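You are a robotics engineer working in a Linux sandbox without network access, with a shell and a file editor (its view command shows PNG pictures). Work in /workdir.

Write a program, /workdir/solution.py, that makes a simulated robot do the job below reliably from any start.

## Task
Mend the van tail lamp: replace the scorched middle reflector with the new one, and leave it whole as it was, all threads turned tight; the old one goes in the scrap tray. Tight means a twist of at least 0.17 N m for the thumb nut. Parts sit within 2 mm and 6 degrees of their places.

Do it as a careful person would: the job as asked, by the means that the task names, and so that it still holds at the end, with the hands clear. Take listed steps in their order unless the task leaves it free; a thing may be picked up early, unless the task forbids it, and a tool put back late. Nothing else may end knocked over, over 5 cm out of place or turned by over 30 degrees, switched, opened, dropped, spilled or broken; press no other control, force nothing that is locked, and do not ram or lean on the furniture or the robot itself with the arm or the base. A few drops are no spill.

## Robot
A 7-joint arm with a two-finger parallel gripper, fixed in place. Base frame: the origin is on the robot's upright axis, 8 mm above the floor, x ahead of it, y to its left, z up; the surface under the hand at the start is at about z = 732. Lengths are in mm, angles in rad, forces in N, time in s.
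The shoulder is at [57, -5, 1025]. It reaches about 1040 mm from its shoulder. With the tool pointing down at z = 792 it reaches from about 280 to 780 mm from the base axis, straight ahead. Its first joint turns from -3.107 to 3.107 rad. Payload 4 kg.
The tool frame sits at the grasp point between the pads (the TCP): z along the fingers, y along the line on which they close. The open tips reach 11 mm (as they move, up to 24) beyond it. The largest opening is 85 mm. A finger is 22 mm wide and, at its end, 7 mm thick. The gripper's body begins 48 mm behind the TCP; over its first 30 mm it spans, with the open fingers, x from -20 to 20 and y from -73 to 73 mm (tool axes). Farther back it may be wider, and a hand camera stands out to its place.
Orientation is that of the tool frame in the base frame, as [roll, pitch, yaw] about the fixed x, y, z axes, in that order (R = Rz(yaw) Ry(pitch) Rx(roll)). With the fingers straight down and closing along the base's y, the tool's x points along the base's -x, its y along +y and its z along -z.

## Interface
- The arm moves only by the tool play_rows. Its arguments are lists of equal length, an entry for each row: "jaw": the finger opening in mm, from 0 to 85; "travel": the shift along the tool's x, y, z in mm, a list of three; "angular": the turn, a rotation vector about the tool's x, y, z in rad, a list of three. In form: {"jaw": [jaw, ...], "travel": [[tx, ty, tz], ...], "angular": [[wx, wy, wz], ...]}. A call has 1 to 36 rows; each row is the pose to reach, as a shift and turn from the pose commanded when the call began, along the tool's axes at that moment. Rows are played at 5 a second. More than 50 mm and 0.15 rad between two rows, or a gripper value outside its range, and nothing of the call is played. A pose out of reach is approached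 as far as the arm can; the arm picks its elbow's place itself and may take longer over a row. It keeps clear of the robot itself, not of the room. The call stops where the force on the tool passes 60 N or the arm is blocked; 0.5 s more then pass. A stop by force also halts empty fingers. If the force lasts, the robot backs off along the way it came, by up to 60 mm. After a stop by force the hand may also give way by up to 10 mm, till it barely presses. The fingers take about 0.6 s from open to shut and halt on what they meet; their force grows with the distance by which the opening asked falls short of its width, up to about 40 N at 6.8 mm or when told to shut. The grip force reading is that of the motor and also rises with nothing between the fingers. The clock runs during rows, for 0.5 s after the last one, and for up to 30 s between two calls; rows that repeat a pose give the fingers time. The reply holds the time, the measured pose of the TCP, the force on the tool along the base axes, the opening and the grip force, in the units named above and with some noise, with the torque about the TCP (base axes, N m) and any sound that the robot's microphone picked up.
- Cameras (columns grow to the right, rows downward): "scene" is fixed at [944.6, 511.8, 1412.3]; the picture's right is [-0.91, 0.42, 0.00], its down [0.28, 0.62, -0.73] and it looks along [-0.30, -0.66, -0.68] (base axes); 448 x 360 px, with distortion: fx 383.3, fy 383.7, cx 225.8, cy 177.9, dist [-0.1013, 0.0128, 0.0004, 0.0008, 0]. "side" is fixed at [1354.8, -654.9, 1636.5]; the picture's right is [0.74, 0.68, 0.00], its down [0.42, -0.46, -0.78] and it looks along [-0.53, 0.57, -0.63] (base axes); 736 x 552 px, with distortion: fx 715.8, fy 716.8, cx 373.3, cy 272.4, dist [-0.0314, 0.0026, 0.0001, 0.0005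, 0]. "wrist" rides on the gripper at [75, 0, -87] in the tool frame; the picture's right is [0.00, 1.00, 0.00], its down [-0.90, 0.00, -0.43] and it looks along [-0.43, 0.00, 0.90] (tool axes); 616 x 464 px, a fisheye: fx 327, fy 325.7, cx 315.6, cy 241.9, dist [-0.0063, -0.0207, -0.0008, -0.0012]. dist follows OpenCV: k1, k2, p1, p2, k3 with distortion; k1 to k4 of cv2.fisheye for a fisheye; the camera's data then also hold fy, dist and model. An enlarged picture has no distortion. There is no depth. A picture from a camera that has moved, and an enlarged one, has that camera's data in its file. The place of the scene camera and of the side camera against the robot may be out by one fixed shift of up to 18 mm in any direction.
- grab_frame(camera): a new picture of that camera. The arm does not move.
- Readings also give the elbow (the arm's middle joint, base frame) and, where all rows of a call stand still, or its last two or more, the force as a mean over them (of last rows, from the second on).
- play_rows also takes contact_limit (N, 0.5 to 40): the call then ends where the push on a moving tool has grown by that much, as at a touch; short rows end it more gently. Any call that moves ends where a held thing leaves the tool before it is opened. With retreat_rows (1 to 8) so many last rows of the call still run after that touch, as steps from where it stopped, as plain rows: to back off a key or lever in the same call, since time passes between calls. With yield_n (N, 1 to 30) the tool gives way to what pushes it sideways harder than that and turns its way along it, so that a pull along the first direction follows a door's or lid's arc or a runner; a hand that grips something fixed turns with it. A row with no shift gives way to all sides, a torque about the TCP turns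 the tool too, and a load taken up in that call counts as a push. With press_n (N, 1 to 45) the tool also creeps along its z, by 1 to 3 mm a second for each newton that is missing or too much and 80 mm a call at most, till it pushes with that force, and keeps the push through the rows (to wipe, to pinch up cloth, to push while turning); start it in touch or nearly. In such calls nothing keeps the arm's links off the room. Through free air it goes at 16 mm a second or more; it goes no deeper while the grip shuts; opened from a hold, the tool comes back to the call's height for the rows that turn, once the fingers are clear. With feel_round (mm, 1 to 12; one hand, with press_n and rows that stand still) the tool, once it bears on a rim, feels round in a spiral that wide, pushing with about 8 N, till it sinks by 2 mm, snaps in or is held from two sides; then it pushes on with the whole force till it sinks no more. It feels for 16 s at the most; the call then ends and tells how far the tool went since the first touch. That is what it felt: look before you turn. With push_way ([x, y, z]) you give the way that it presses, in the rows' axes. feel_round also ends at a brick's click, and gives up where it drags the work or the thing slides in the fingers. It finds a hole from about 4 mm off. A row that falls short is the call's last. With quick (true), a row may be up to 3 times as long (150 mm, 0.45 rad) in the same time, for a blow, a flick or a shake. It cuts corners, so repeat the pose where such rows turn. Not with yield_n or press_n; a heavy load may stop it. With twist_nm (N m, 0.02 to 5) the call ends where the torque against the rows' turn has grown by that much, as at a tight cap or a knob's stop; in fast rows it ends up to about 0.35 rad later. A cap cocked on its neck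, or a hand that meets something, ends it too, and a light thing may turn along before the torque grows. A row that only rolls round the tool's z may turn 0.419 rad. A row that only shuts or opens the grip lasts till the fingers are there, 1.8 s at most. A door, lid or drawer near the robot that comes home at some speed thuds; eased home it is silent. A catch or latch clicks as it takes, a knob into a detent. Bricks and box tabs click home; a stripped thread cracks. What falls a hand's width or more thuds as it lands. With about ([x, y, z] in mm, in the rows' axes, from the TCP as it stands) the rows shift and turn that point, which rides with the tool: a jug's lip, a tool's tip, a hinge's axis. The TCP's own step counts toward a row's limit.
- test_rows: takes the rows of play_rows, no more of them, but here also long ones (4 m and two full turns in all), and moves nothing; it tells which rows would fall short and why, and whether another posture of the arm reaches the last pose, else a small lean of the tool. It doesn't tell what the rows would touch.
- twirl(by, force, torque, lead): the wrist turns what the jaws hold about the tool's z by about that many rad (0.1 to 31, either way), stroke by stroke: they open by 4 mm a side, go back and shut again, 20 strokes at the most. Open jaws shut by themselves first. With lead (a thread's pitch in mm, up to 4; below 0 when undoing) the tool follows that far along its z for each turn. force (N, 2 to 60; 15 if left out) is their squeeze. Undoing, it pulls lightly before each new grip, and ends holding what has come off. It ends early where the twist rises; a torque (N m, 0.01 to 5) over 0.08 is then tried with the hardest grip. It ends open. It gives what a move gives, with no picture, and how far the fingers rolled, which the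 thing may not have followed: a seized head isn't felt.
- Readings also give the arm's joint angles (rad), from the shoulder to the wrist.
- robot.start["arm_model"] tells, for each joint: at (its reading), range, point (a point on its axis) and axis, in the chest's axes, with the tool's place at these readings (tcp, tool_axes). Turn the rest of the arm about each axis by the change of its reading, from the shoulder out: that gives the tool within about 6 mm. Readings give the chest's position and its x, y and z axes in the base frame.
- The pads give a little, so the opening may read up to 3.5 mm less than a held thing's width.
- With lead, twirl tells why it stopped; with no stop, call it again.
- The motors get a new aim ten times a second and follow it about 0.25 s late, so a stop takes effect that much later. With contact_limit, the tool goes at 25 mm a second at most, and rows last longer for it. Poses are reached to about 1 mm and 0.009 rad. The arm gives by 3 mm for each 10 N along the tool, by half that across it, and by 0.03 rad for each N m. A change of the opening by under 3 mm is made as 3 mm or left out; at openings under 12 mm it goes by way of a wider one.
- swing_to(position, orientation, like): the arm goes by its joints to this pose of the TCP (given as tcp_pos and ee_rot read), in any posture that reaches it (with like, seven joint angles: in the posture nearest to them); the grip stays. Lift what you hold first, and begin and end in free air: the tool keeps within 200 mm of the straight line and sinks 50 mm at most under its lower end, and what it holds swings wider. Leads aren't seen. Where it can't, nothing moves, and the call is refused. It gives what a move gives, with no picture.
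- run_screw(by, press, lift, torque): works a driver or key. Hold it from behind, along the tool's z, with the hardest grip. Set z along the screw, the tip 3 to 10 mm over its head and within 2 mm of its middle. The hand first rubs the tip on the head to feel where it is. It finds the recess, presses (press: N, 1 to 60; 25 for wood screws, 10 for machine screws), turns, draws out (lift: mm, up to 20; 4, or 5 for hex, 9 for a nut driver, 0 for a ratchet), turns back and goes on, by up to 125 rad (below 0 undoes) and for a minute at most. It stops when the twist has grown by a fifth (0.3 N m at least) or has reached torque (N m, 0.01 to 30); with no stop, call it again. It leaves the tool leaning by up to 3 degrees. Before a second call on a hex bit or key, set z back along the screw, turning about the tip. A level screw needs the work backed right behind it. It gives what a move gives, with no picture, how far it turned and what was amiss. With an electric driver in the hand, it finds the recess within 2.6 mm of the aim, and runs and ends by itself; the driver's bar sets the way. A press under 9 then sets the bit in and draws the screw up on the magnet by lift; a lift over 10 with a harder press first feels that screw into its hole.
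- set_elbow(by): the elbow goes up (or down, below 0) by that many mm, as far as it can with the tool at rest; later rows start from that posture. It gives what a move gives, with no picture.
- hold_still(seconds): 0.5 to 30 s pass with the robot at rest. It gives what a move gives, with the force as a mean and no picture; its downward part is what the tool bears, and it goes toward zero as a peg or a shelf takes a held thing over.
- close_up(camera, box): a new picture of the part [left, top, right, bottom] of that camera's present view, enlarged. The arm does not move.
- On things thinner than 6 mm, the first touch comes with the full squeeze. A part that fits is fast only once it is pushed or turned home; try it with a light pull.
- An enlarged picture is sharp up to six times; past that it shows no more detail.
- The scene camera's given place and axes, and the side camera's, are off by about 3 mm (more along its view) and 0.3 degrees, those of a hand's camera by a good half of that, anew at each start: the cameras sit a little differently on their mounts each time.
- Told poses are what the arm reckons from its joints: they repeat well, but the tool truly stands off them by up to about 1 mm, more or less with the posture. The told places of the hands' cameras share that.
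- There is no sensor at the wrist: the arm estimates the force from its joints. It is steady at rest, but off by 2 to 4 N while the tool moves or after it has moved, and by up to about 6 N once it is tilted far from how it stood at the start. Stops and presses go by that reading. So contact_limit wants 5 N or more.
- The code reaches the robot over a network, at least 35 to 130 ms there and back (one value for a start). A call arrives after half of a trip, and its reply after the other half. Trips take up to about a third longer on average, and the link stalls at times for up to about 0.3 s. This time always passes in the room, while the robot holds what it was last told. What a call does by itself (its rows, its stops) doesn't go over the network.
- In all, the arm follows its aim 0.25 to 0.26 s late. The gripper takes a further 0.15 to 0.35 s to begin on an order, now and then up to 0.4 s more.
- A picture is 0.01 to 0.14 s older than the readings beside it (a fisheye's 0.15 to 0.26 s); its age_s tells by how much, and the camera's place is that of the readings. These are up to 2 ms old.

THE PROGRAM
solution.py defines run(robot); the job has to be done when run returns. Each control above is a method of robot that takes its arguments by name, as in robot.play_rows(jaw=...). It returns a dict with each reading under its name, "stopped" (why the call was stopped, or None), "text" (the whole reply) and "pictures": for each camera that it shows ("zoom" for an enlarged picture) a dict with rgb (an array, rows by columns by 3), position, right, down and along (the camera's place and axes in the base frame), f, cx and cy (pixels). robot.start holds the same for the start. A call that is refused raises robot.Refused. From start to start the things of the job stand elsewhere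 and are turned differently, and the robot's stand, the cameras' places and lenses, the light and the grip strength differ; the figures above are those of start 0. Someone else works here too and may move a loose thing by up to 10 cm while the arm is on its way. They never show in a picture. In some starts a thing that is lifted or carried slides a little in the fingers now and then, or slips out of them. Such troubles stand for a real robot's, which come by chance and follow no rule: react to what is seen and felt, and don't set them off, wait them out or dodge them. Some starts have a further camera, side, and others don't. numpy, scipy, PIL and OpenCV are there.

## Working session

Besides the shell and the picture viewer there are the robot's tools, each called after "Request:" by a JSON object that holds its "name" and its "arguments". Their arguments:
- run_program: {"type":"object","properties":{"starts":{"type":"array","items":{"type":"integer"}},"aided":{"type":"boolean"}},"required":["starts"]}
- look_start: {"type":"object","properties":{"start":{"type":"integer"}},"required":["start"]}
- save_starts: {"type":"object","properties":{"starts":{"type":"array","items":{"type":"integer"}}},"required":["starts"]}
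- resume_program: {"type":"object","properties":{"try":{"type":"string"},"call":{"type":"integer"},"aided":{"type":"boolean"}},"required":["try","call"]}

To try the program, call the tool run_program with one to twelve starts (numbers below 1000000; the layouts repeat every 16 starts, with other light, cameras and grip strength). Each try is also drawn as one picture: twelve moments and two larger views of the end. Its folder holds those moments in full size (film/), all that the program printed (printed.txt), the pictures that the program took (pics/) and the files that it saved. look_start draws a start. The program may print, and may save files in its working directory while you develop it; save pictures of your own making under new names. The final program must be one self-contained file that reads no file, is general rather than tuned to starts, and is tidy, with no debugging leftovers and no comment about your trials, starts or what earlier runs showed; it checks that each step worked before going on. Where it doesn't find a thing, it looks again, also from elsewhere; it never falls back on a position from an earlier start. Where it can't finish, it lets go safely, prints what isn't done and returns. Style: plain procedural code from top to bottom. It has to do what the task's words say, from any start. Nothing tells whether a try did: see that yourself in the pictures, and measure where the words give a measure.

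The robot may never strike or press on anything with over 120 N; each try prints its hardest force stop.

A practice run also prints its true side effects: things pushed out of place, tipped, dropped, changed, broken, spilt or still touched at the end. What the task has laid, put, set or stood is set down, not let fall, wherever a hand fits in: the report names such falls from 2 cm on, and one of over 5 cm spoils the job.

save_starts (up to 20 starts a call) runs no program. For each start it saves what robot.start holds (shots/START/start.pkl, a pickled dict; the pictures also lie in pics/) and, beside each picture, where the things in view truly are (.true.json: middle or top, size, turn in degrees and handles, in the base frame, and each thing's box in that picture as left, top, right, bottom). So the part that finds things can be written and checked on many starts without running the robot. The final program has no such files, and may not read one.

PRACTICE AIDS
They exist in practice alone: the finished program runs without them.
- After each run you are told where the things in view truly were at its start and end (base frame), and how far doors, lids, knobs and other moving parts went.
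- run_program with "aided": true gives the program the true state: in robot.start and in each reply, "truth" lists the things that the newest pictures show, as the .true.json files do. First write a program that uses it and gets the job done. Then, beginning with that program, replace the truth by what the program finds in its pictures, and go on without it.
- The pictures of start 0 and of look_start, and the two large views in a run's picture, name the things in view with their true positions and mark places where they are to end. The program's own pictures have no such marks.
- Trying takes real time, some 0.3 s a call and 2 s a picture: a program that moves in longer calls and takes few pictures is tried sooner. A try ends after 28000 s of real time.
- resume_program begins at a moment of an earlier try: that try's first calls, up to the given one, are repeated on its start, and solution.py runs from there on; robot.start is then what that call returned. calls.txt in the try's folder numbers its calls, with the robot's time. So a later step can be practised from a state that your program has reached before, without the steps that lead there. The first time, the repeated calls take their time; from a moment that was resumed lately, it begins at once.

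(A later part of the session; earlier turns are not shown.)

View /workdir/pics/m1.png

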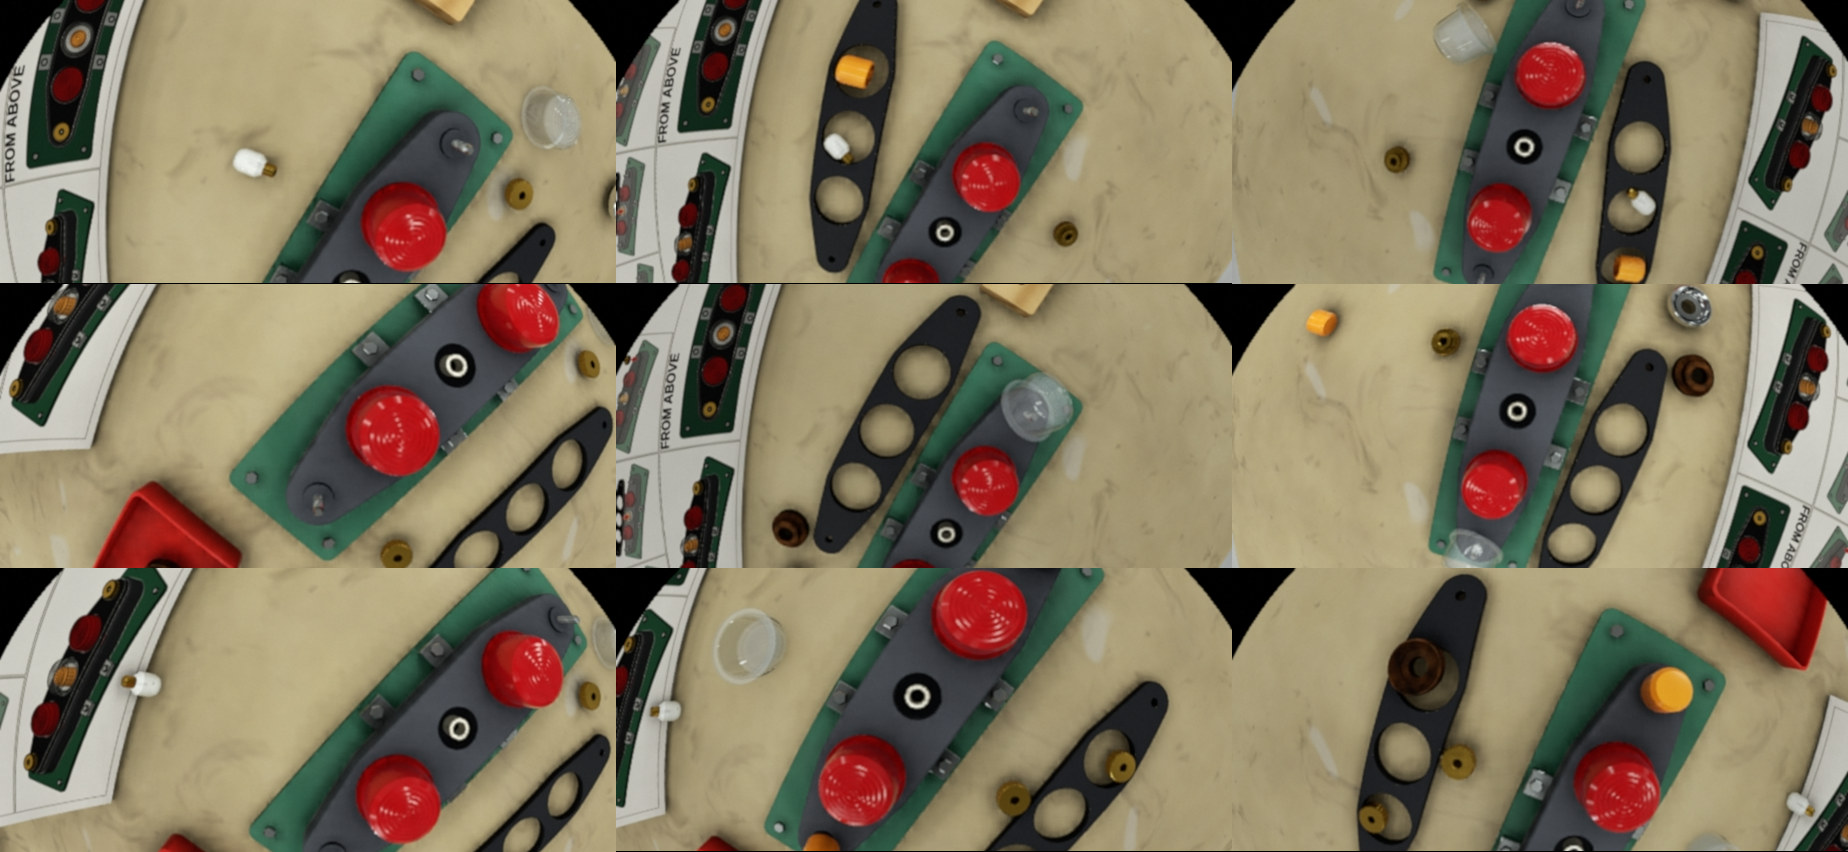

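```bash
cd /workdir && ls && cat build.sh && wc -l src/*.py && cat src/a_head.py src/b_motion.py
```

```text
build.sh
dev
lg.sh
lg2.sh
mkres.py
mont.py
pics
runs
seg.sh
shots
solution.py
src
start0
tab.py
#!/bin/bash
# build.sh [final | extra files]
cd /workdir
if [ "$1" = final ]; then cat src/*.py > solution.py; else cat src/*.py dev/wrap.py "$@" > solution.py; fi
python3 -c "import ast;ast.parse(open('solution.py').read())"; wc -l solution.py
  270 src/a_head.py
  158 src/b_motion.py
   74 src/c_rings.py
  159 src/d_bench.py
  240 src/e_find.py
  139 src/f_handle.py
   19 src/f_recover.py
  251 src/g_steps.py
 1310 total
"""Mend the van tail lamp: exchange the scorched middle reflector.

Lengths are in mm, angles in rad, forces in N. The place of a part is the
middle of its underside. A heading is the way in which the hand's camera looks.
"""
import cv2
import numpy as np
from scipy import ndimage
from scipy.optimize import least_squares
from scipy.spatial.transform import Rotation

UP = np.array([0.0, 0.0, 1.0])

# The robot.
SHOULDER = np.array([60.0, 0.0, 1025.0])
HAND_LENGTH = 310.0
WRIST_REACH = 724.0
USUAL_BENCH = 740.0
TRAVEL_HEIGHT = 108.0
LOOKOUT_HEIGHT = 310.0
HAND_DISCS = [(0, 0, 48), (0, -45, 32), (0, 45, 32), (-80, 0, 35)]

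# Colours, as ranges of log green, log red/green and log blue/green against the bench's.
BARE = [(-0.55, 0.35), (-0.05, 0.06), (-0.11, 0.11)]
DARK = [(-9, -0.5), (-9, 9), (-9, 9)]
SHADE = [(-9, -1.2), (-9, 9), (-9, 9)]
BLACK = [(-9, -0.8), (-0.4, 0.2), (0.1, 9)]
GREY = [(-9, 9), (-0.3, 0.1), (0.1, 9)]
YELLOW = [(-9, 9), (-0.1, 0.8), (-9, -0.45)]
AMBER = [(-0.9, 9), (0.05, 1), (-9, -0.4)]
BROWN = [(-9, -0.9), (0.1, 1.3), (-9, 0.3)]
WOOD = [(-0.45, 0.6), (0.02, 0.35), (-0.45, 0.03)]

# Width and jaw are the finger openings on and round a part, tips is the height of the
# finger tips on it, seat its height in the lamp and entry how deep it slides into that.
# Rings are its round edges as (radius, height), probes its colours as (radius, height,
# colour), discs its outline as (along, across, radius).
NUT = dict(
    width=24, jaw=33, tips=2.5, top=14, seat=44, entry=8, discs=[(0, 0, 12)],
    rings=[(11.68, 14), (3.8, 14), (3.4, 13.5), (12.07, 13.5)], probes=[(7.5, 14, YELLOW)])
BEZEL = dict(
    width=58, jaw=74, tips=1.5, top=9, seat=35, entry=30,
    discs=[(u, 0, 31 if abs(u) < 80 else 20) for u in range(-120, 121, 30)],
    rings=[(24.1, 9), (24.1, 0)], probes=[(27, 9, BLACK)])
LENS = dict(
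    width=46, jaw=62, tips=10, top=33, seat=32, entry=11, discs=[(0, 0, 27)],
    rings=[(21.55, 28.6), (26.6, 3), (23.45, 3), (20.4, 24.2), (18.05, 31)], probes=[(10, 31, GREY)])
HOOD = dict(
    width=24, jaw=36, tips=12, top=27, seat=33, entry=10, discs=[(0, 0, 13)],
    rings=[(10, 26.8), (12.3, 23.4)], probes=[(1, 27, AMBER)])
BULB = dict(
    width=17, jaw=26, tips=18.5, top=31, seat=25.5, entry=10, discs=[(0, 0, 9)],
    rings=[(6.45, 31), (8.35, 27.5)], probes=[(3, 31, GREY)])
REFLECTOR = dict(
    width=39, jaw=54, tips=11.5, top=20, seat=22, entry=14, discs=[(0, 0, 20)],
    rings=[(18.4, 20), (19.05, 20), (19.85, 18.8), (12.85, 12.4), (7.45, 11.2)],
    probes=[(15, 15, GREY)])
SCORCHED = dict(REFLECTOR, probes=[(15, 15, BROWN)])
SOCKET = dict(
    top=36, discs=[(0, 0, 8)], rings=[(4.6, 34), (7, 34), (6.4, 35.2), (5.15, 35.2)])
HOLE = dict(
    top=16, seat=7, discs=[(0, 0, 5)], rings=[(5, 16)], probes=[(2, 16, DARK), (12, 16, WOOD)])
HOLDER = dict(top=16, discs=[(u, v, 19) for u in (-37, -12, 12, 37) for v in (-12, 12)])
TRAY = dict(top=30, discs=[(u, v, 27) for u in (-42, -14, 14, 42) for v in (-27, 0, 27)])
HOUSING = dict(top=32, discs=[(u, v, radius + 4) for u, v, radius in BEZEL["discs"]])

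STUD_DISTANCE = 122.0
LENS_DISTANCE = 60.0
THREAD_PITCH = 1.0
THREAD_LENGTH = 6.0
STROKE = 4.8
TIGHT = (0.3, 0.25, 0.21)

arm = {}
world = {}
things = {}


class Trouble(Exception):
    """A step that can't be finished."""


class Lost(Exception):
    """The part is not, or no longer, properly in the fingers."""


# ---------------------------------------------------------------- geometry

def wrap(angle):
    return (angle + np.pi) % (2 * np.pi) - np.pi


def way(angle):
    return np.stack([np.cos(angle), np.sin(angle), np.zeros(np.shape(angle))], -1)


def angle_of(vector):
    return np.arctan2(vector[..., 1], vector[..., 0])


def flat(vector):
    return np.asarray(vector, float) * [1, 1, 0]


def length(vector):
    return np.linalg.norm(vector, axis=-1)


def turn(vector):
    return Rotation.from_rotvec(vector).as_matrix()


def turn_vector(matrix):
    return Rotation.from_matrix(matrix).as_rotvec()


def turn_between(first, second):
    axis = np.cross(first, second)
    return axis / (length(axis) + 1e-12) * np.arctan2(length(axis), first @ second)


def bearing(point):
    return angle_of(point - SHOULDER)


def over(point, height):
    """The point at this height over the bench."""
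    return flat(point) + UP * (world["bench"] + height)


def tool_axes(heading, lean=(0, 0, 0)):
    return turn(lean) @ turn(UP * heading) @ np.diag([-1.0, 1.0, -1.0])


def heading_and_lean(axes):
    lean = turn_between(-UP, axes[:, 2])
    return angle_of(-turn(-lean) @ axes[:, 0]), lean


def pitched(heading, pitch):
    """Tool axes, tipped about the closing line towards the camera's side."""
    return tool_axes(heading) @ turn([0, pitch, 0])


def easy_heading(point):
    """The heading that leaves the last joint in the middle of its range."""
    return bearing(point) + np.pi


def tip_reach(opening):
    """How far the finger tips stand beyond the TCP."""
    return 23.7 - 0.92 * (57.15 - np.sqrt(57.15 ** 2 - (opening / 2 - 4.9) ** 2))


def in_reach(tcp, axes, spare=0.0):
    return length(tcp - HAND_LENGTH * axes[:, 2] - SHOULDER) < WRIST_REACH - spare


def needed_pitch(point):
    """How far the hand has to lean outward to work at this point."""
    for pitch in [0.0, *np.arange(0.08, 1.0, 0.02)]:
        if in_reach(over(point, TRAVEL_HEIGHT), pitched(easy_heading(point), pitch), 8 * (pitch > 0)):
            return pitch
    raise Trouble("a thing lies out of the arm's reach")


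def outline(discs, places, headings):
    """Middles and radii of the discs, for each of these places and headings."""
    along, across, radii = np.array(discs, float).T
    headings = np.asarray(headings)[..., None]
    return (flat(places)[..., None, :] + along[:, None] * way(headings)
            + across[:, None] * way(headings + np.pi / 2)), radii


# ----------------------------------------------------------------- cameras

def camera_axes(camera):
    return np.column_stack([camera["right"], camera["down"], camera["along"]])


def project(camera, points):
    local = (np.asarray(points) - camera["position"]) @ camera_axes(camera)
    x, y, z = local[..., 0], local[..., 1], local[..., 2]
    k = camera.get("dist")
    if camera.get("model") == "fisheye":
        radius = np.hypot(x, y) + 1e-9
        angle = np.minimum(np.arctan2(radius, z), 1.35)
        scale = angle * np.polyval([k[3], k[2], k[1], k[0], 1], angle ** 2) / radius
    else:
        scale = 1 / np.maximum(z, 1e-3)
        if k is not None:
            square = np.minimum((x * x + y * y) * scale ** 2, 1.5)
            scale = scale * np.polyval([k[4], k[1], k[0], 1], square)
    return np.stack([camera["cx"] + camera["f"] * x * scale,
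                     camera["cy"] + camera.get("fy", camera["f"]) * y * scale], -1)


def sample(image, pixels):
    """The image's values at these pixels, zero outside it."""
    grid = np.asarray(pixels, np.float32).reshape(-1, pixels.shape[-2], 2)
    values = cv2.remap(image, grid, None, cv2.INTER_LINEAR)
    return values.reshape(pixels.shape[:-1] + image.shape[2:])


def level_grid(middle, half, step):
    ticks = np.arange(-half, half + step / 2, step)
    x, y = np.meshgrid(ticks, ticks, indexing="ij")
    return middle + np.stack([x, y, 0 * x], -1)


def colours_at(picture, points):
    return sample(picture["rgb"].astype(np.float32), project(picture, points))


def tints(picture, points):
    """Brightness, redness and blueness at the points, against the bench's."""
    mixing = np.array([[0, 1, 0], [1, -1, -1], [0, 0, 1]])
    around = np.log(picture["rgb"][::4, ::4].reshape(-1, 3) + 4.0) @ mixing
    bench = within(around, [(3.9, 9), (-0.15, 0.35), (-0.8, -0.15)])
    if not bench.any():
        raise Trouble("the camera doesn't show the bench")
    return np.log(colours_at(picture, points) + 4) @ mixing - np.median(around[bench], 0)


def within(values, ranges):
    low, high = np.array(ranges).T
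    return ((values > low) & (values < high)).all(-1)


def is_red(rgb):
    return rgb[..., 0] > 2.0 * np.maximum(rgb[..., 1], rgb[..., 2]) + 10


def is_green(rgb):
    return (rgb[..., 1] > 1.25 * rgb[..., 0] + 3) & (rgb[..., 1] > 0.95 * rgb[..., 2])


def blobs(mask, least, most):
    """Masks of the connected patches with so many cells."""
    labels, count = ndimage.label(mask)
    sizes = np.bincount(labels.ravel())
    return [labels == n for n in range(1, count + 1) if least <= sizes[n] <= most]


def spot_lamp(picture):
    """Middle and angle of two red lenses that stand on a green plate, or None."""
    grid = level_grid(np.array([300.0, 0.0, world["bench"] + 55]), 900, 3)
    lenses = [grid[blob].mean(0) for blob in blobs(is_red(colours_at(picture, grid)), 70, 520)]
    best, best_score = None, 0.3
    for n, first in enumerate(lenses):
        for second in lenses[:n]:
            if abs(length(first - second) - 120) > 22:
                continue
            middle, angle = (first + second) / 2, angle_of(first - second)
            plate = [over(middle + u * way(angle) + v * way(angle + np.pi / 2), 5)
                     for u in (-135, -115, -95, 95, 115, 135) for v in (-40, 40)]
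            score = is_green(colours_at(picture, np.array(plate))).mean()
            if score > best_score:
                best, best_score = (middle, angle), score
    return best


def spot_tray(picture):
    """Middle and angle of the red scrap tray, or None where it isn't wholly in view."""
    grid = level_grid(over(world["lamp"], 25), 520, 2)
    for blob in blobs(is_red(colours_at(picture, grid)), 1800, 4500):
        middle, sides, angle = cv2.minAreaRect(np.float32(grid[blob][:, :2]))
        if abs(max(sides) - 128) < 14 and abs(min(sides) - 98) < 14:
            return over([*middle, 0], 0), np.radians(angle) + (sides[0] < sides[1]) * np.pi / 2
    return None


# ------------------------------------------------------------------ motion

def measured():
    reply = arm["reply"]
    return np.array(reply["tcp_pos"]), Rotation.from_euler("xyz", reply["ee_rot"]).as_matrix()


def opening():
    return arm["reply"]["grip_width"]


def force():
    return np.array(arm["reply"].get("mean force", arm["reply"]["force"]))


def wrist_angle():
    return arm["reply"]["joint angles"][6]


def heard(sound):
    return sound in str(arm["reply"].get("heard", ""))


def play(poses, jaws=None, **options):
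    """Go through the poses, keep track of the commanded one, return why it stopped."""
    jaws = jaws or [arm["jaw"]] * len(poses)
    arm["jaw"] = jaws[-1]
    for first in range(0, len(poses), 36):
        rows, start, axes = poses[first:first + 36], arm["tcp"], arm["axes"]
        arm["reply"] = arm["robot"].play_rows(
            jaw=[float(jaw) for jaw in jaws[first:first + 36]],
            travel=[((tcp - start) @ axes).tolist() for tcp, _ in rows],
            angular=[turn_vector(axes.T @ frame).tolist() for _, frame in rows], **options)
        stopped = arm["reply"]["stopped"]
        tcp, frame = measured()
        arm["tcp"], arm["axes"] = rows[-1]
        if stopped and "row's line" in stopped:
            line = rows[-1][0] - start
            share = (tcp - start) @ line / (line @ line + 1e-9)
            arm["tcp"] = start + share * line
            arm["axes"] = rows[int(np.clip(share, 0, 1) * (len(rows) - 1))][1]
        elif stopped:
            arm["tcp"], arm["axes"] = tcp, frame
        if stopped and "left the tool" in stopped:
            raise Lost("it slipped out of the fingers")
        if stopped:
            return stopped
    return None


def swing_for(tcp, heading):
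    """The turn to this heading, the way round that the last joint allows."""
    swing = wrap(heading - heading_and_lean(arm["axes"])[0])
    if abs(swing) > 0.3:
        joint = wrist_angle() - wrap(bearing(tcp) - bearing(arm["tcp"]))
        swing += 2 * np.pi * np.round(-(joint + swing) / (2 * np.pi))
    return swing


def line_to(tcp, axes, step):
    heading, lean = heading_and_lean(arm["axes"])
    new_heading, new_lean = heading_and_lean(axes)
    swing = swing_for(tcp, new_heading)
    count = np.ceil(max(length(tcp - arm["tcp"]) / step,
                        (abs(swing) + length(new_lean - lean)) / 0.145, 1))
    return [(arm["tcp"] + share * (tcp - arm["tcp"]),
             tool_axes(heading + share * swing, lean + share * (new_lean - lean)))
            for share in np.arange(1, count + 1) / count]


def push(tcp, axes=None, step=2.0, rest=0, **options):
    """A straight move that may meet resistance."""
    poses = line_to(tcp, arm["axes"] if axes is None else axes, step)
    return play(poses + poses[-1:] * rest, **options)


def move(tcp, axes=None, jaw=None, step=32.0, rest=0):
    """A straight move through free air, whose end also shows where the commanded pose is."""
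    axes = arm["axes"] if axes is None else axes
    if jaw is not None:
        arm["jaw"] = jaw
    for _ in range(2):
        stopped = push(tcp, axes, step, rest)
        place, frame = measured()
        miss, twist = place - tcp, turn_vector(frame @ axes.T)
        if stopped or length(miss) > 15 or length(twist) > 0.1:
            raise Trouble("the arm didn't get where it was sent: %s" % (stopped or "out of reach"))
        arm["tcp"] = tcp + miss * np.clip(length(miss) - 1, 0.25, 1)
        arm["axes"] = turn(twist * np.clip(100 * length(twist) - 0.8, 0.25, 1)) @ axes
        if length(miss) < 1.6 and length(twist) < 0.015:
            return


def set_jaw(jaw, rows=1):
    play([(arm["tcp"], arm["axes"])] * rows, [jaw] * rows)


def touch(depth, step=2.0, limit=6.0):
    """Go down by so much at most; tell whether something was met."""
    return bool(push(arm["tcp"] - depth * UP, step=step, contact_limit=limit))


def roll_poses(angle, rise=0.0, step=0.3):
    count = np.ceil(abs(angle) / step)
    return [(arm["tcp"] + share * rise * UP, arm["axes"] @ turn(-share * angle * UP))
            for share in np.arange(1, count + 1) / count]


def elbow_up(tcp):
    """Take the posture with the elbow above the hand and the last joint centred."""
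    axes = tool_axes(easy_heading(tcp))
    arm["reply"] = arm["robot"].swing_to(
        position=tcp.tolist(), orientation=Rotation.from_matrix(axes).as_euler("xyz").tolist(),
        like=[float(bearing(tcp)), 0.6, 0.0, 1.2, 0.0, 1.3, 0.0])
    arm["tcp"], arm["axes"] = tcp, axes
    if arm["reply"]["stopped"] or length(measured()[0] - tcp) > 5:
        arm["tcp"], arm["axes"] = measured()
        raise Trouble("the arm didn't reach its working posture")


def take_over(robot):
    arm.clear()
    arm.update(robot=robot, reply=robot.start, jaw=min(robot.start["grip_width"], 85.0))
    arm["tcp"], arm["axes"] = measured()
    camera = robot.grab_frame(camera="wrist")["pictures"]["wrist"]
    arm["lens"] = {key: camera[key] for key in camera if key != "rgb"}
    arm["picture_size"] = np.array(camera["rgb"].shape[1::-1])
    arm["mount"] = ((camera["position"] - arm["tcp"]) @ arm["axes"],
                    arm["axes"].T @ camera_axes(camera))
    arm["mount_error"] = np.zeros(6)


def placed(camera, position, axes):
    return dict(camera, position=position, right=axes[:, 0], down=axes[:, 1], along=axes[:, 2])


def corrected(camera, error):
    """The camera, shifted and turned along its own axes by the error of its mount."""
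    axes = camera_axes(camera)
    return placed(camera, camera["position"] + axes @ error[:3], axes @ turn(error[3:]))


def wide_picture():
    camera = arm["robot"].grab_frame(camera="wrist")["pictures"]["wrist"]
    return corrected(camera, arm["mount_error"])


def close_picture(point, radius):
    """An enlarged picture of the surroundings of a point, from the hand's camera."""
    tcp, axes = measured()
    camera = placed(arm["lens"], tcp + axes @ arm["mount"][0], axes @ arm["mount"][1])
    half = np.clip(camera["f"] * radius / length(point - camera["position"]), 52, 200)
    middle = np.clip(project(camera, point), half, arm["picture_size"] - 1 - half)
    box = [int(value) for value in np.r_[middle - half, middle + half]]
    camera = arm["robot"].close_up(camera="wrist", box=box)["pictures"]["zoom"]
    return corrected(camera, arm["mount_error"])
```

```bash
cd /workdir && cat src/c_rings.py src/d_bench.py
```

```text
# -------------------------------------------------------- finding by edges

def edge_field(picture, grid):
    """The edges on a grid: their directions as doubled angles, their strength up to one."""
    pixels = project(picture, grid)
    middle = len(grid) // 2
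    spacing = length(pixels[middle, middle] - pixels[middle + 1, middle + 1])
    image = np.log(picture["rgb"] + np.float32(20))
    view = sample(cv2.GaussianBlur(image, (0, 0), max(0.65 * spacing, 0.7)), pixels)
    along_x, along_y = np.gradient(view, axis=(0, 1))
    field = ((along_x + 1j * along_y) ** 2).mean(-1)
    return field / (ndimage.maximum_filter(abs(field), 5) + 0.006 ** 2)


def ring_scores(field, radius):
    """How well a circle of this radius, in cells, fits round each cell."""
    ticks = np.arange(-int(radius) - 3, int(radius) + 4)
    spoke = ticks[:, None] + 1j * ticks
    weight = np.exp(-(abs(spoke) - radius) ** 2)
    kernel = weight * np.exp(2j * np.angle(spoke)) / weight.sum()
    return (cv2.filter2D(np.float32(field.real), -1, kernel.real)
            + cv2.filter2D(np.float32(field.imag), -1, kernel.imag))


def ring_map(picture, rings, guess, span, step):
    """How well all the rings fit at each place of a level grid round the guess."""
    total = 0
    for radius, height in rings:
        border = int(radius / step) + 4
        grid = level_grid(guess + height * UP, (int(span / step) + border) * step, step)
        scores = ring_scores(edge_field(picture, grid), radius / step)
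        total = total + scores[border:-border, border:-border]
    return total / len(rings)


def match_rings(picture, rings, guess, span, step):
    """The place, level with the guess, at which the rings fit best, and how well."""
    scores = ring_map(picture, rings, guess, span, step)
    x, y = np.unravel_index(scores[1:-1, 1:-1].argmax(), np.array(scores.shape) - 2)
    around = scores[x:x + 3, y:y + 3]
    exact = np.add((x, y), ndimage.center_of_mass(around - around.min() + 1e-9))
    return guess + np.r_[(exact - len(scores) // 2) * step, 0], around[1, 1]


def match_in_depth(picture, rings, guess, span, step, depth):
    """The same, with the distance from the camera open by so much either way."""
    ray = guess + rings[0][1] * UP - picture["position"]
    shifts = np.linspace(-depth, depth, 9)[:, None] * ray / length(ray)
    return max((match_rings(picture, rings, guess + shift, span, step) for shift in shifts),
               key=lambda match: match[1])


def likely_places(picture, part, guess, span):
    """Scores and places round the guess whose colours and edges suit the part, the best first."""
    grid = level_grid(guess, span, 1)
    scores = ring_map(picture, part["rings"], guess, span, 1)
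    for radius, height, colour in part["probes"]:
        circle = cv2.circle(np.zeros((61, 61), np.float32), (30, 30), int(radius), 1)
        suits = np.float32(within(tints(picture, grid + height * UP), colour))
        scores *= cv2.filter2D(suits, -1, circle / circle.sum()) ** 2
    peaks = (scores == ndimage.maximum_filter(scores, 25)) & (scores > 0.2)
    if "tall" in world:
        peaks &= map_values("tall", grid) > 0
    return sorted(zip(scores[peaks], grid[peaks]), key=lambda peak: -peak[0])[:5]


def confirm(part, guess, span):
    """The part's exact place from an enlarged picture, or None if it isn't there."""
    picture = close_picture(guess + part["rings"][0][1] * UP, max(part["rings"])[0] + span + 8)
    place, _ = match_rings(picture, part["rings"], guess, span, 0.4)
    place, score = match_rings(picture, part["rings"], place, 1, 0.2)
    return place if score > 0.25 else None


# ------------------------------------------------- the bench and ways over it

def remember(name, part, place, heading):
    things[name] = dict(part=part, place=place, heading=heading)


def map_values(name, points):
    cells = np.round((points - world["grid"][0, 0])[..., :2] / 4).astype(int)
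    cells = np.clip(cells, 0, len(world["grid"]) - 1)
    return world[name][cells[..., 0], cells[..., 1]]


def gap_to_things(middles, radii, but=()):
    """The least gap, beside or above them, between each set of discs and the known things."""
    gap = np.full(middles.shape[:-2], 1000.0)
    for name, thing in things.items():
        if name not in but:
            above = middles[..., 2] - thing["place"][2] - thing["part"]["top"]
            discs = outline(thing["part"]["discs"], thing["place"], thing["heading"])
            for middle, radius in zip(*discs):
                beside = length(flat(middles - middle)) - radii - radius
                gap = np.minimum(gap, np.maximum(beside, above).min(-1))
    return gap


def gap_on_map(name, middles, radii):
    return (map_values(name, middles) - radii).min(-1)


def crowding(discs, places, headings):
    """A cost for bringing the hand, with a part of this outline, near to tall things."""
    gap = gap_on_map("tall", *outline(HAND_DISCS + discs, places, headings))
    return np.maximum(20 - gap, 0) ** 2


def bare_cells(picture, grid):
    """The cells of the grid in which the picture shows wide stretches of bare bench."""
    bare = within(ndimage.uniform_filter(tints(picture, grid), (2, 2, 1)), BARE)
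    bare = ndimage.binary_opening(bare, np.ones((3, 3)))
    return np.any([bare & False, *blobs(bare, 1200, bare.size)], 0)


def draw_maps(pictures):
    """Note for each cell how far it is from anything at all, and from anything tall."""
    grid = world["grid"] = level_grid(world["lamp"], 640, 4)
    bare = np.any([bare_cells(picture, grid) for picture in pictures], 0)
    taken = ndimage.binary_opening(~max(blobs(bare, 1, bare.size), key=np.sum), np.ones((4, 4)))
    offset = grid - world["lamp"]
    plate = ((abs(offset @ way(world["along"])) < 176)
             & (abs(offset @ way(world["along"] + np.pi / 2)) < 66))
    low = plate | (gap_to_things(flat(grid)[..., None, :], 0) < 16)
    tall = np.any(blobs(taken & ~low, 170, taken.size), 0)
    for name, mask in (("taken", taken), ("tall", tall)):
        world[name] = 4 * (ndimage.distance_transform_edt(~mask)
                           - ndimage.distance_transform_edt(mask))


def lookout_over(point):
    radius = min(length(flat(point - SHOULDER)), 620)
    return over(SHOULDER + radius * way(bearing(point)), LOOKOUT_HEIGHT)


def is_high():
    return arm["tcp"][2] > world["bench"] + 200


def look_round(closer=0):
    """Pictures of the whole bench from high above it, one after the other."""
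    if not is_high():
        move(lookout_over(arm["tcp"]), tool_axes(heading_and_lean(arm["axes"])[0]))
    radius = min(min(length(flat(world["lamp"] - SHOULDER)) - 50, 620) - closer, 620)
    views = [(0.42, 0, 0, 0), (0.85, -140, 30, 0), (0, 0, 0, 0), (-0.85, -140, 30, 0),
             (-0.42, 0, 0, 0), (-0.3, 85, -70, 0.55), (0.3, 85, -70, 0.55)]
    for aside, outward, higher, pitch in views:
        tcp = over(SHOULDER + (radius + outward) * way(bearing(world["lamp"]) + aside),
                   LOOKOUT_HEIGHT + higher)
        move(tcp, pitched(easy_heading(tcp), pitch), jaw=85, rest=1)
        yield wide_picture()


def best_stopover(target, heading, discs):
    """A place and heading on the way to the target that keep the hand off tall things."""
    first = heading_and_lean(arm["axes"])[0]
    last = first + swing_for(target, heading)
    middle = (arm["tcp"] + target) / 2
    stops = level_grid(middle, 280, 40).reshape(-1, 3)
    stops = np.vstack([middle, stops[in_reach(stops, tool_axes(0), 10)]])
    shares = np.linspace(0, 1, 10)[:, None]
    best, best_cost = None, np.inf
    for turned in ((first + last) / 2, first, last):
        cost = 20 * abs(turned - (first + last) / 2) + 0.05 * length(stops - middle)
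        for end, end_heading in ((arm["tcp"], first), (target, last)):
            places = end + shares[..., None] * (stops - end)
            headings = end_heading + shares * (turned - end_heading)
            cost = cost + length(stops - end) + 0.5 * crowding(discs, places, headings).max(0)
        if cost.min() < best_cost:
            best, best_cost = (stops[cost.argmin()], turned), cost.min()
    direct = length(best[0] - middle) < 1 and abs(best[1] - (first + last) / 2) < 0.05
    return None if direct else best


def travel(point, axes, jaw=None, discs=()):
    """Bring the hand above a point, over the low things and round the tall ones."""
    target, heading = over(point, TRAVEL_HEIGHT), heading_and_lean(axes)[0]
    if is_high():
        move(lookout_over(arm["tcp"]), tool_axes(heading_and_lean(arm["axes"])[0]))
        move(lookout_over(target), tool_axes(heading))
    else:
        if arm["tcp"][2] < target[2] - 5:
            move(over(arm["tcp"], TRAVEL_HEIGHT), step=20)
        stopover = best_stopover(target, heading, list(discs))
        if stopover:
            move(stopover[0], tool_axes(stopover[1]))
    move(target, axes, jaw)


def finger_discs(part):
    return [(0, side * (part["jaw"] / 2 + 5), 14) for side in (-1, 1)]


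def free_place(name):
    """The nearest bare place on the bench with room for the thing and the hand, and a heading."""
    thing = things[name]
    part = thing["part"]
    places = world["grid"][::2, ::2].reshape(-1, 3)
    places = places[in_reach(over(places, TRAVEL_HEIGHT), tool_axes(0), 15)
                    & (length(flat(places - SHOULDER)) > 380) & (map_values("taken", places) > 25)]
    best, best_cost = None, 1500
    for swing in np.radians(np.arange(-90, 91, 15)):
        heading = thing["heading"] + swing
        discs = outline(part["discs"] + finger_discs(part), places, heading)
        gap = np.minimum(gap_on_map("taken", *discs), gap_to_things(*discs, but=[name]) - 12)
        cost = (length(flat(places - thing["place"])) + 20 * abs(swing)
                + 8 * np.maximum(14 - gap, 0) ** 2 + 0.5 * crowding([], places, heading)
                + 2000 * (abs(wrap(heading - easy_heading(places))) > 2.5))
        if cost.min() < best_cost:
            best, best_cost = (places[cost.argmin()], heading), cost.min()
    if best is None:
        raise Trouble("there is no room on the bench for the " + name)
    return best


def parking_place(name):
    """A free place that a new look shows to be still bare."""
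    part = things[name]["part"]
    for _ in range(6):
        place, heading = free_place(name)
        travel(place, tool_axes(heading), jaw=85)
        middles, radii = outline(part["discs"], place, heading)
        rims = middles[:, None] + radii[:, None, None] * way(np.arange(0, 6.2, 0.4))
        points = over(np.concatenate([rims, (rims + middles[:, None]) / 2], 1), 0)
        bare = within(tints(wide_picture(), points), BARE).mean(1)
        if bare.min() > 0.7:
            return place, heading
        blocked = length(flat(world["grid"] - middles[bare.argmin()])) - 30
        world["taken"] = np.minimum(world["taken"], blocked)
    raise Trouble("there is no room on the bench for the " + name)
```

```bash
cd /workdir && cat src/e_find.py
```

```text
# ------------------------------------------------------------ finding things

def find_lamp(robot):
    """Find the lamp roughly in any camera, then more closely from above it."""
    move(over(arm["tcp"], 385))
    pictures = robot.start["pictures"]
    lamp = next(filter(None, (spot_lamp(pictures[name]) for name in sorted(pictures))), None)
    ahead = bearing(lamp[0]) if lamp else bearing(arm["tcp"])
    elbow_up(over(SHOULDER + 520 * way(ahead), 385))
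    for aside in (0, 0.5, -0.5, -1, 1):
        tcp = lookout_over(SHOULDER + 580 * way(ahead + aside))
        move(tcp, tool_axes(easy_heading(tcp)), jaw=85, rest=1)
        lamp = spot_lamp(wide_picture())
        if lamp:
            world["lamp"], world["along"] = over(lamp[0], 0), lamp[1]
            return
    raise Trouble("the lamp is not in sight")


def view_middle(picture):
    return over(picture["position"] + 330 * picture["along"], 0)


def pair_apart(places, distance):
    """The first two of the places that lie this far apart, the nearer one first, or None."""
    seen = []
    for place in places:
        for other in seen:
            if abs(length(place - other) - distance) < 4:
                return sorted([place, other], key=lambda end: length(end - SHOULDER))
        seen.append(place)
    return None


def remember_holder(holes):
    world["hole"] = holes[0]
    remember("holder", HOLDER, (holes[0] + holes[1]) / 2, angle_of(holes[1] - holes[0]))


def survey():
    """Find the tray, the holder and the new reflector, and map the bench."""
    pictures = []
    for closer in (0, 60, -40):
        pictures += look_round(closer)
        tray = next(filter(None, map(spot_tray, pictures)), None)
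        sights = (likely_places(picture, HOLE, view_middle(picture), 260) for picture in pictures)
        holes = next(filter(None, (pair_apart([at for _, at in sight], 50) for sight in sights)), None)
        if tray and holes:
            remember("tray", TRAY, *tray)
            remember_holder(holes)
            draw_maps(pictures)
            sights = [(score, place) for picture in pictures
                      for score, place in likely_places(picture, REFLECTOR, view_middle(picture), 260)
                      if gap_to_things(flat([place]), 0) > 0]
            if sights:
                place = max(sights, key=lambda sight: sight[0])[1]
                return remember("new reflector", REFLECTOR, place, easy_heading(place))
    raise Trouble("the scrap tray, the bulb holder or the new reflector is not in sight")


def nut_view(nut, height, swing, span, depth):
    """A picture of a nut on its stud, and the nut's place in it."""
    move(over(nut, height), tool_axes(easy_heading(nut) + swing), jaw=60, rest=2)
    picture = close_picture(nut + NUT["top"] * UP, 16 + span)
    place, _ = match_in_depth(picture, NUT["rings"], nut, span, 0.35, depth)
    place, score = match_in_depth(picture, NUT["rings"], place, 1, 0.12, depth / 4)
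    if score < 0.25:
        raise Trouble("a thumb nut is not in sight")
    return picture, place


def measure_lamp():
    """Find the studs, the bench's height and the error of the camera's mount together."""
    views, nuts = [], []
    for index, end in enumerate((-1, 1)):
        nut = over(world["lamp"] + end * STUD_DISTANCE * way(world["along"]), NUT["seat"])
        picture, nut = nut_view(nut, 125, 0, 16, 20)
        views.append((index, picture, nut))
        nuts.extend(nut[:2])
        if index == 0:
            move(nut + (NUT["top"] + 40) * UP, jaw=0)
            if not touch(35):
                raise Trouble("the top of a thumb nut wasn't felt")
            world["bench"] = measured()[0][2] - tip_reach(0) - NUT["top"] - NUT["seat"]
            move(over(nut, TRAVEL_HEIGHT))
        for swing in (-np.pi / 2, np.pi / 2):
            views.append((index, *nut_view(over(nut, NUT["seat"]), 110 - 25 * index, swing, 9, 12)))

    def misfit(unknown):
        misses = [0.15 * unknown[:6] / [2, 2, 4, 0.003, 0.003, 0.003]]
        for index, picture, place in views:
            seen = (place + NUT["top"] * UP - picture["position"]) @ camera_axes(picture)
            camera = corrected(picture, unknown[:6])
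            top = over([*unknown[6 + 2 * index:8 + 2 * index], 0], NUT["seat"] + NUT["top"])
            due = (top - camera["position"]) @ camera_axes(camera)
            misses += [due[:2] - seen[:2] * due[2] / seen[2], (due - seen)[2:] / 5]
        return np.concatenate(misses)

    result = least_squares(misfit, np.r_[np.zeros(6), nuts], loss="soft_l1", f_scale=0.3).x
    arm["mount_error"] = result[:6]
    first, second = world["studs"] = over([*result[6:8], 0], 0), over([*result[8:], 0], 0)
    if abs(length(second - first) - 2 * STUD_DISTANCE) > 3:
        raise Trouble("the thumb nuts are not where the lamp has them")
    world["lamp"] = (first + second) / 2
    world["along"] = min(angle_of(second - first), angle_of(first - second),
                         key=lambda heading: abs(wrap(heading - easy_heading(world["lamp"]))))
    remember("housing", HOUSING, world["lamp"], world["along"])
    move(over(arm["tcp"], TRAVEL_HEIGHT))


def stance(place, heading):
    """Tool axes for work at a place: upright at this heading where the arm reaches that far."""
    pitch = needed_pitch(place)
    return pitched(easy_heading(place), pitch) if pitch else tool_axes(heading)


def hover(place, part, axes):
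    """Hold the open hand a little above a part, so that the camera has it in view."""
    height = min(place[2] - world["bench"] + part["top"] + 55, TRAVEL_HEIGHT)
    if part is BEZEL:
        height = TRAVEL_HEIGHT
    point = place - 20 * axes[:, 2]
    if length(flat(point - arm["tcp"])) > 15 or length(turn_vector(axes.T @ arm["axes"])) > 0.2 or is_high():
        travel(point, axes, max(part.get("jaw", 0), 54))
    move(over(point, height), axes, max(part.get("jaw", 0), 54), rest=2)


def sighted(part, picture, guess, span):
    """The confirmed places of such parts round the guess, the best first."""
    for _, place in likely_places(picture, part, guess, span):
        place = confirm(part, place, 5)
        if place is not None:
            yield place


def search(look, guess):
    """What this way of looking finds, from where the hand is or else from high above."""
    found = look(wide_picture(), guess, 150)
    if found is None:
        for picture in look_round():
            found = look(picture, flat(view_middle(picture)) + guess * UP, 260)
            if found is not None:
                break
    return found


def search_part(name):
    """Look for a part that isn't where it was, and note its new place."""
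    part = things[name]["part"]
    twins = [thing["place"] for key, thing in things.items()
             if key != name and thing["part"].get("rings") == part["rings"]]

    def look(picture, guess, span):
        places = sighted(part, picture, guess, span)
        if part is BEZEL:
            ends = pair_apart(places, 2 * LENS_DISTANCE)
            return ends and (sum(ends) / 2, nearer_heading(angle_of(ends[1] - ends[0]), sum(ends) / 2))
        for place in places:
            if all(length(flat(place - twin)) > 15 for twin in twins):
                return place, grip_heading(name, place)
        return None

    found = search(look, over(things[name]["place"], HOLE["seat"] * (part is BULB)))
    if found is None:
        raise Trouble("the %s is not in sight" % name)
    remember(name, part, *found)


def nearer_heading(heading, place):
    """This heading or its opposite, whichever is easier on the last joint."""
    return heading + np.pi * (abs(wrap(heading - easy_heading(place))) > np.pi / 2)


def grip_heading(name, place):
    """A heading that gives the fingers room beside a round part, if possible its last one."""
    thing = things[name]
    swings = np.radians(np.arange(-180, 180, 15))
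    headings = thing["heading"] + swings
    fingers = outline(finger_discs(thing["part"]), place, headings)
    cost = (8 * np.maximum(10 - gap_to_things(*fingers, but=[name]), 0) ** 2
            + 0.5 * crowding([], place, headings) + 20 * abs(swings) + 100 * (swings != 0)
            + 1e5 * (abs(wrap(headings - easy_heading(place))) > 2.5))
    return headings[cost.argmin()]


def look_closely(thing):
    """Bring the noted place of a thing up to date; tell whether it is still about there."""
    if thing["part"] is BEZEL:
        ends = [confirm(BEZEL, thing["place"] + end * LENS_DISTANCE * way(thing["heading"]), 8)
                for end in (-1, 1)]
        if ends[0] is None or ends[1] is None:
            return False
        thing.update(place=(ends[0] + ends[1]) / 2, heading=angle_of(ends[1] - ends[0]))
        return True
    place = confirm(thing["part"], thing["place"], 8)
    if place is not None:
        thing["place"] = place
    return place is not None


def locate(name):
    """Go to a part and measure its place; search for it if it isn't there."""
    for _ in range(4):
        thing = things[name]
        hover(thing["place"], thing["part"], stance(thing["place"], thing["heading"]))
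        if look_closely(thing):
            return thing
        search_part(name)
    raise Trouble("the %s can't be made out" % name)


def find_holder():
    """The place of the bulb holder's nearer hole."""
    for _ in range(4):
        hover(world["hole"], HOLE, stance(world["hole"], easy_heading(world["hole"])))
        hole = confirm(HOLE, world["hole"], 6)
        if hole is not None:
            return hole
        holes = search(lambda *view: pair_apart(sighted(HOLE, *view), 50), world["hole"])
        if holes is None:
            break
        remember_holder(holes)
    raise Trouble("the bulb holder is not in sight")


def find_tray():
    """A place on the floor of the scrap tray, and the heading along its short side."""
    for _ in range(4):
        place = things["tray"]["place"]
        travel(place - 50 * way(bearing(place)), stance(place, easy_heading(place)), jaw=85)
        move(arm["tcp"] + 40 * UP, rest=1)
        tray = search(lambda picture, guess, span: spot_tray(picture), place)
        if tray is None:
            break
        remember("tray", TRAY, *tray)
        if length(tray[0] - place) < 25:
            return over(tray[0] - 10 * way(bearing(place)), 4), nearer_heading(tray[1] + np.pi / 2, place)
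    raise Trouble("the scrap tray is not in sight")
```

```bash
cd /workdir && cat src/f_handle.py src/f_recover.py
```

```text
# ------------------------------------------------------------ handling parts

def grip_offset(part, axes):
    """Where the TCP stands, from a part's place, when it holds the part."""
    pitch = length(heading_and_lean(axes)[1])
    aside = min(20 * pitch, 5.0)
    tips = (part["tips"] + (11 - aside) * np.sin(pitch)) * UP + aside * axes[:, 0]
    return tips - tip_reach(part["width"]) * axes[:, 2]


def check_grip(part):
    if abs(opening() - part["width"]) > 4:
        raise Lost("the fingers are %.0f mm apart" % opening())


def shut_on(part):
    set_jaw(0)
    check_grip(part)


def reach_down(tcp, axes, jaw):
    """Lower the open fingers round a part."""
    move(tcp + 26 * UP, axes, jaw)
    push(tcp, axes, step=5, contact_limit=8)
    if measured()[0][2] > tcp[2] + 2.5:
        raise Lost("the fingers met something")


def note_hold(place):
    """Note where the part at this place is for the tool; the fingers have centred it."""
    tcp, axes = measured()
    arm["hold"] = (place - tcp) @ axes * [1, 0, 1]


def held_place():
    tcp, axes = measured()
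    return tcp + axes @ arm["hold"]


def look_at_hold(part):
    """See how the part sits in the fingers now: it may have slid."""
    check_grip(part)
    due, rings = held_place(), part["rings"]
    picture = close_picture(due + (rings[0][1] - 4) * UP, max(rings)[0] + 14)
    place, _ = max((match_rings(picture, rings, due - slide * UP, 4, 0.35)
                    for slide in range(-3, 13, 3)), key=lambda match: match[1])
    place, score = match_in_depth(picture, rings, place, 1, 0.15, 4)
    if score > 0.25:
        ray = place + rings[0][1] * UP - picture["position"]
        ray /= length(ray)
        note_hold(place + ray * np.clip((due - place) @ flat(ray) / (ray @ flat(ray)), -2.5, 2.5))


def grasp(name, axes):
    thing = things[name]
    reach_down(thing["place"] + grip_offset(thing["part"], axes), axes, thing["part"]["jaw"])
    shut_on(thing["part"])
    note_hold(thing["place"])


def lift(part):
    """Raise the held part out of its seat, gently."""
    goal = arm["tcp"] + (part["entry"] + 12) * UP
    for _ in range(2):
        if not push(goal, step=4, contact_limit=9):
            check_grip(part)
            return
    raise Lost("it is stuck")


def pick_up(name, axes):
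    grasp(name, axes)
    lift(things[name]["part"])


def ease_off():
    """Take the pressure off what the tool bears on."""
    level = measured()[0][2]
    if arm["tcp"][2] < level - 1:
        push(flat(arm["tcp"]) + level * UP)


def feel_round():
    """Rub the held part about on what it bears on, till it sinks in."""
    play([(arm["tcp"], arm["axes"])] * 3, press_n=7, feel_round=3)
    arm["tcp"], arm["axes"] = measured()


def lower(part, place, axes):
    """Lower the held part until it rests in its place, trying round about if it catches."""
    clear = part["entry"] + 3
    for x, y in [(0, 0), (0, 0), (1, 0), (-1, 0), (0, 1), (0, -1)]:
        move(place - axes @ arm["hold"] + (clear + 12) * UP, axes, step=10, rest=2)
        look_at_hold(part)
        aside = flat(x * axes[:, 0] + y * axes[:, 1])
        move(place + aside - axes @ arm["hold"] + clear * UP, axes, step=6)
        touch(clear + 6)
        for _ in range(3):
            if part is BEZEL and held_place()[2] > place[2] + 2:
                feel_round()
        check_grip(part)
        ease_off()
        if held_place()[2] < place[2] + 2:
            return
    raise Lost("it doesn't go into its place")


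def let_go(part):
    set_jaw(part["jaw"])
    move(arm["tcp"] + 30 * UP, step=10)


def carry(name, place, axes):
    """Take the lifted part to a place and set it down there."""
    part = things[name]["part"]
    travel(place - axes @ arm["hold"], axes, discs=part["discs"])
    remember(name, part, place, heading_and_lean(axes)[0])
    lower(part, place, axes)
    let_go(part)


def is_at(name, place, slack):
    """Look whether a part that has just been let go stands in its place."""
    thing = things[name]
    hover(place, thing["part"], arm["axes"])
    return look_closely(thing) and length(thing["place"] - place) < slack


def persist(step, name, *details):
    """Do a step with a part, and begin it anew whenever the part is lost."""
    for _ in range(5):
        try:
            return step(name, *details)
        except Lost as loss:
            print("The %s has to be taken again: %s." % (name, loss))
            let_go(things[name]["part"])
    raise Trouble("the %s can't be handled" % name)


# ----------------------------------------------------- parts that have fallen

def views_of(spot, height):
    """Pictures of a spot from four sides, cut off above the fingers."""
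    places = over(world["grid"].reshape(-1, 3), height)
    places = places[in_reach(places, tool_axes(0), 5) & (map_values("tall", places) > 80)]
    tcp = places[length(flat(places - spot)).argmin()]
    headings = easy_heading(tcp) + np.array([-2.2, -0.75, 0.75, 2.2])
    travel(tcp, tool_axes(headings[0]), jaw=85)
    views = []
    for heading in headings:
        move(tcp, tool_axes(heading), rest=2)
        picture = wide_picture()
        row = project(picture, tcp + arm["axes"] @ [11, 0, tip_reach(85)])[1]
        views.append(dict(picture, rgb=picture["rgb"][:int(row)]))
    move(over(tcp, TRAVEL_HEIGHT))
    return views
```

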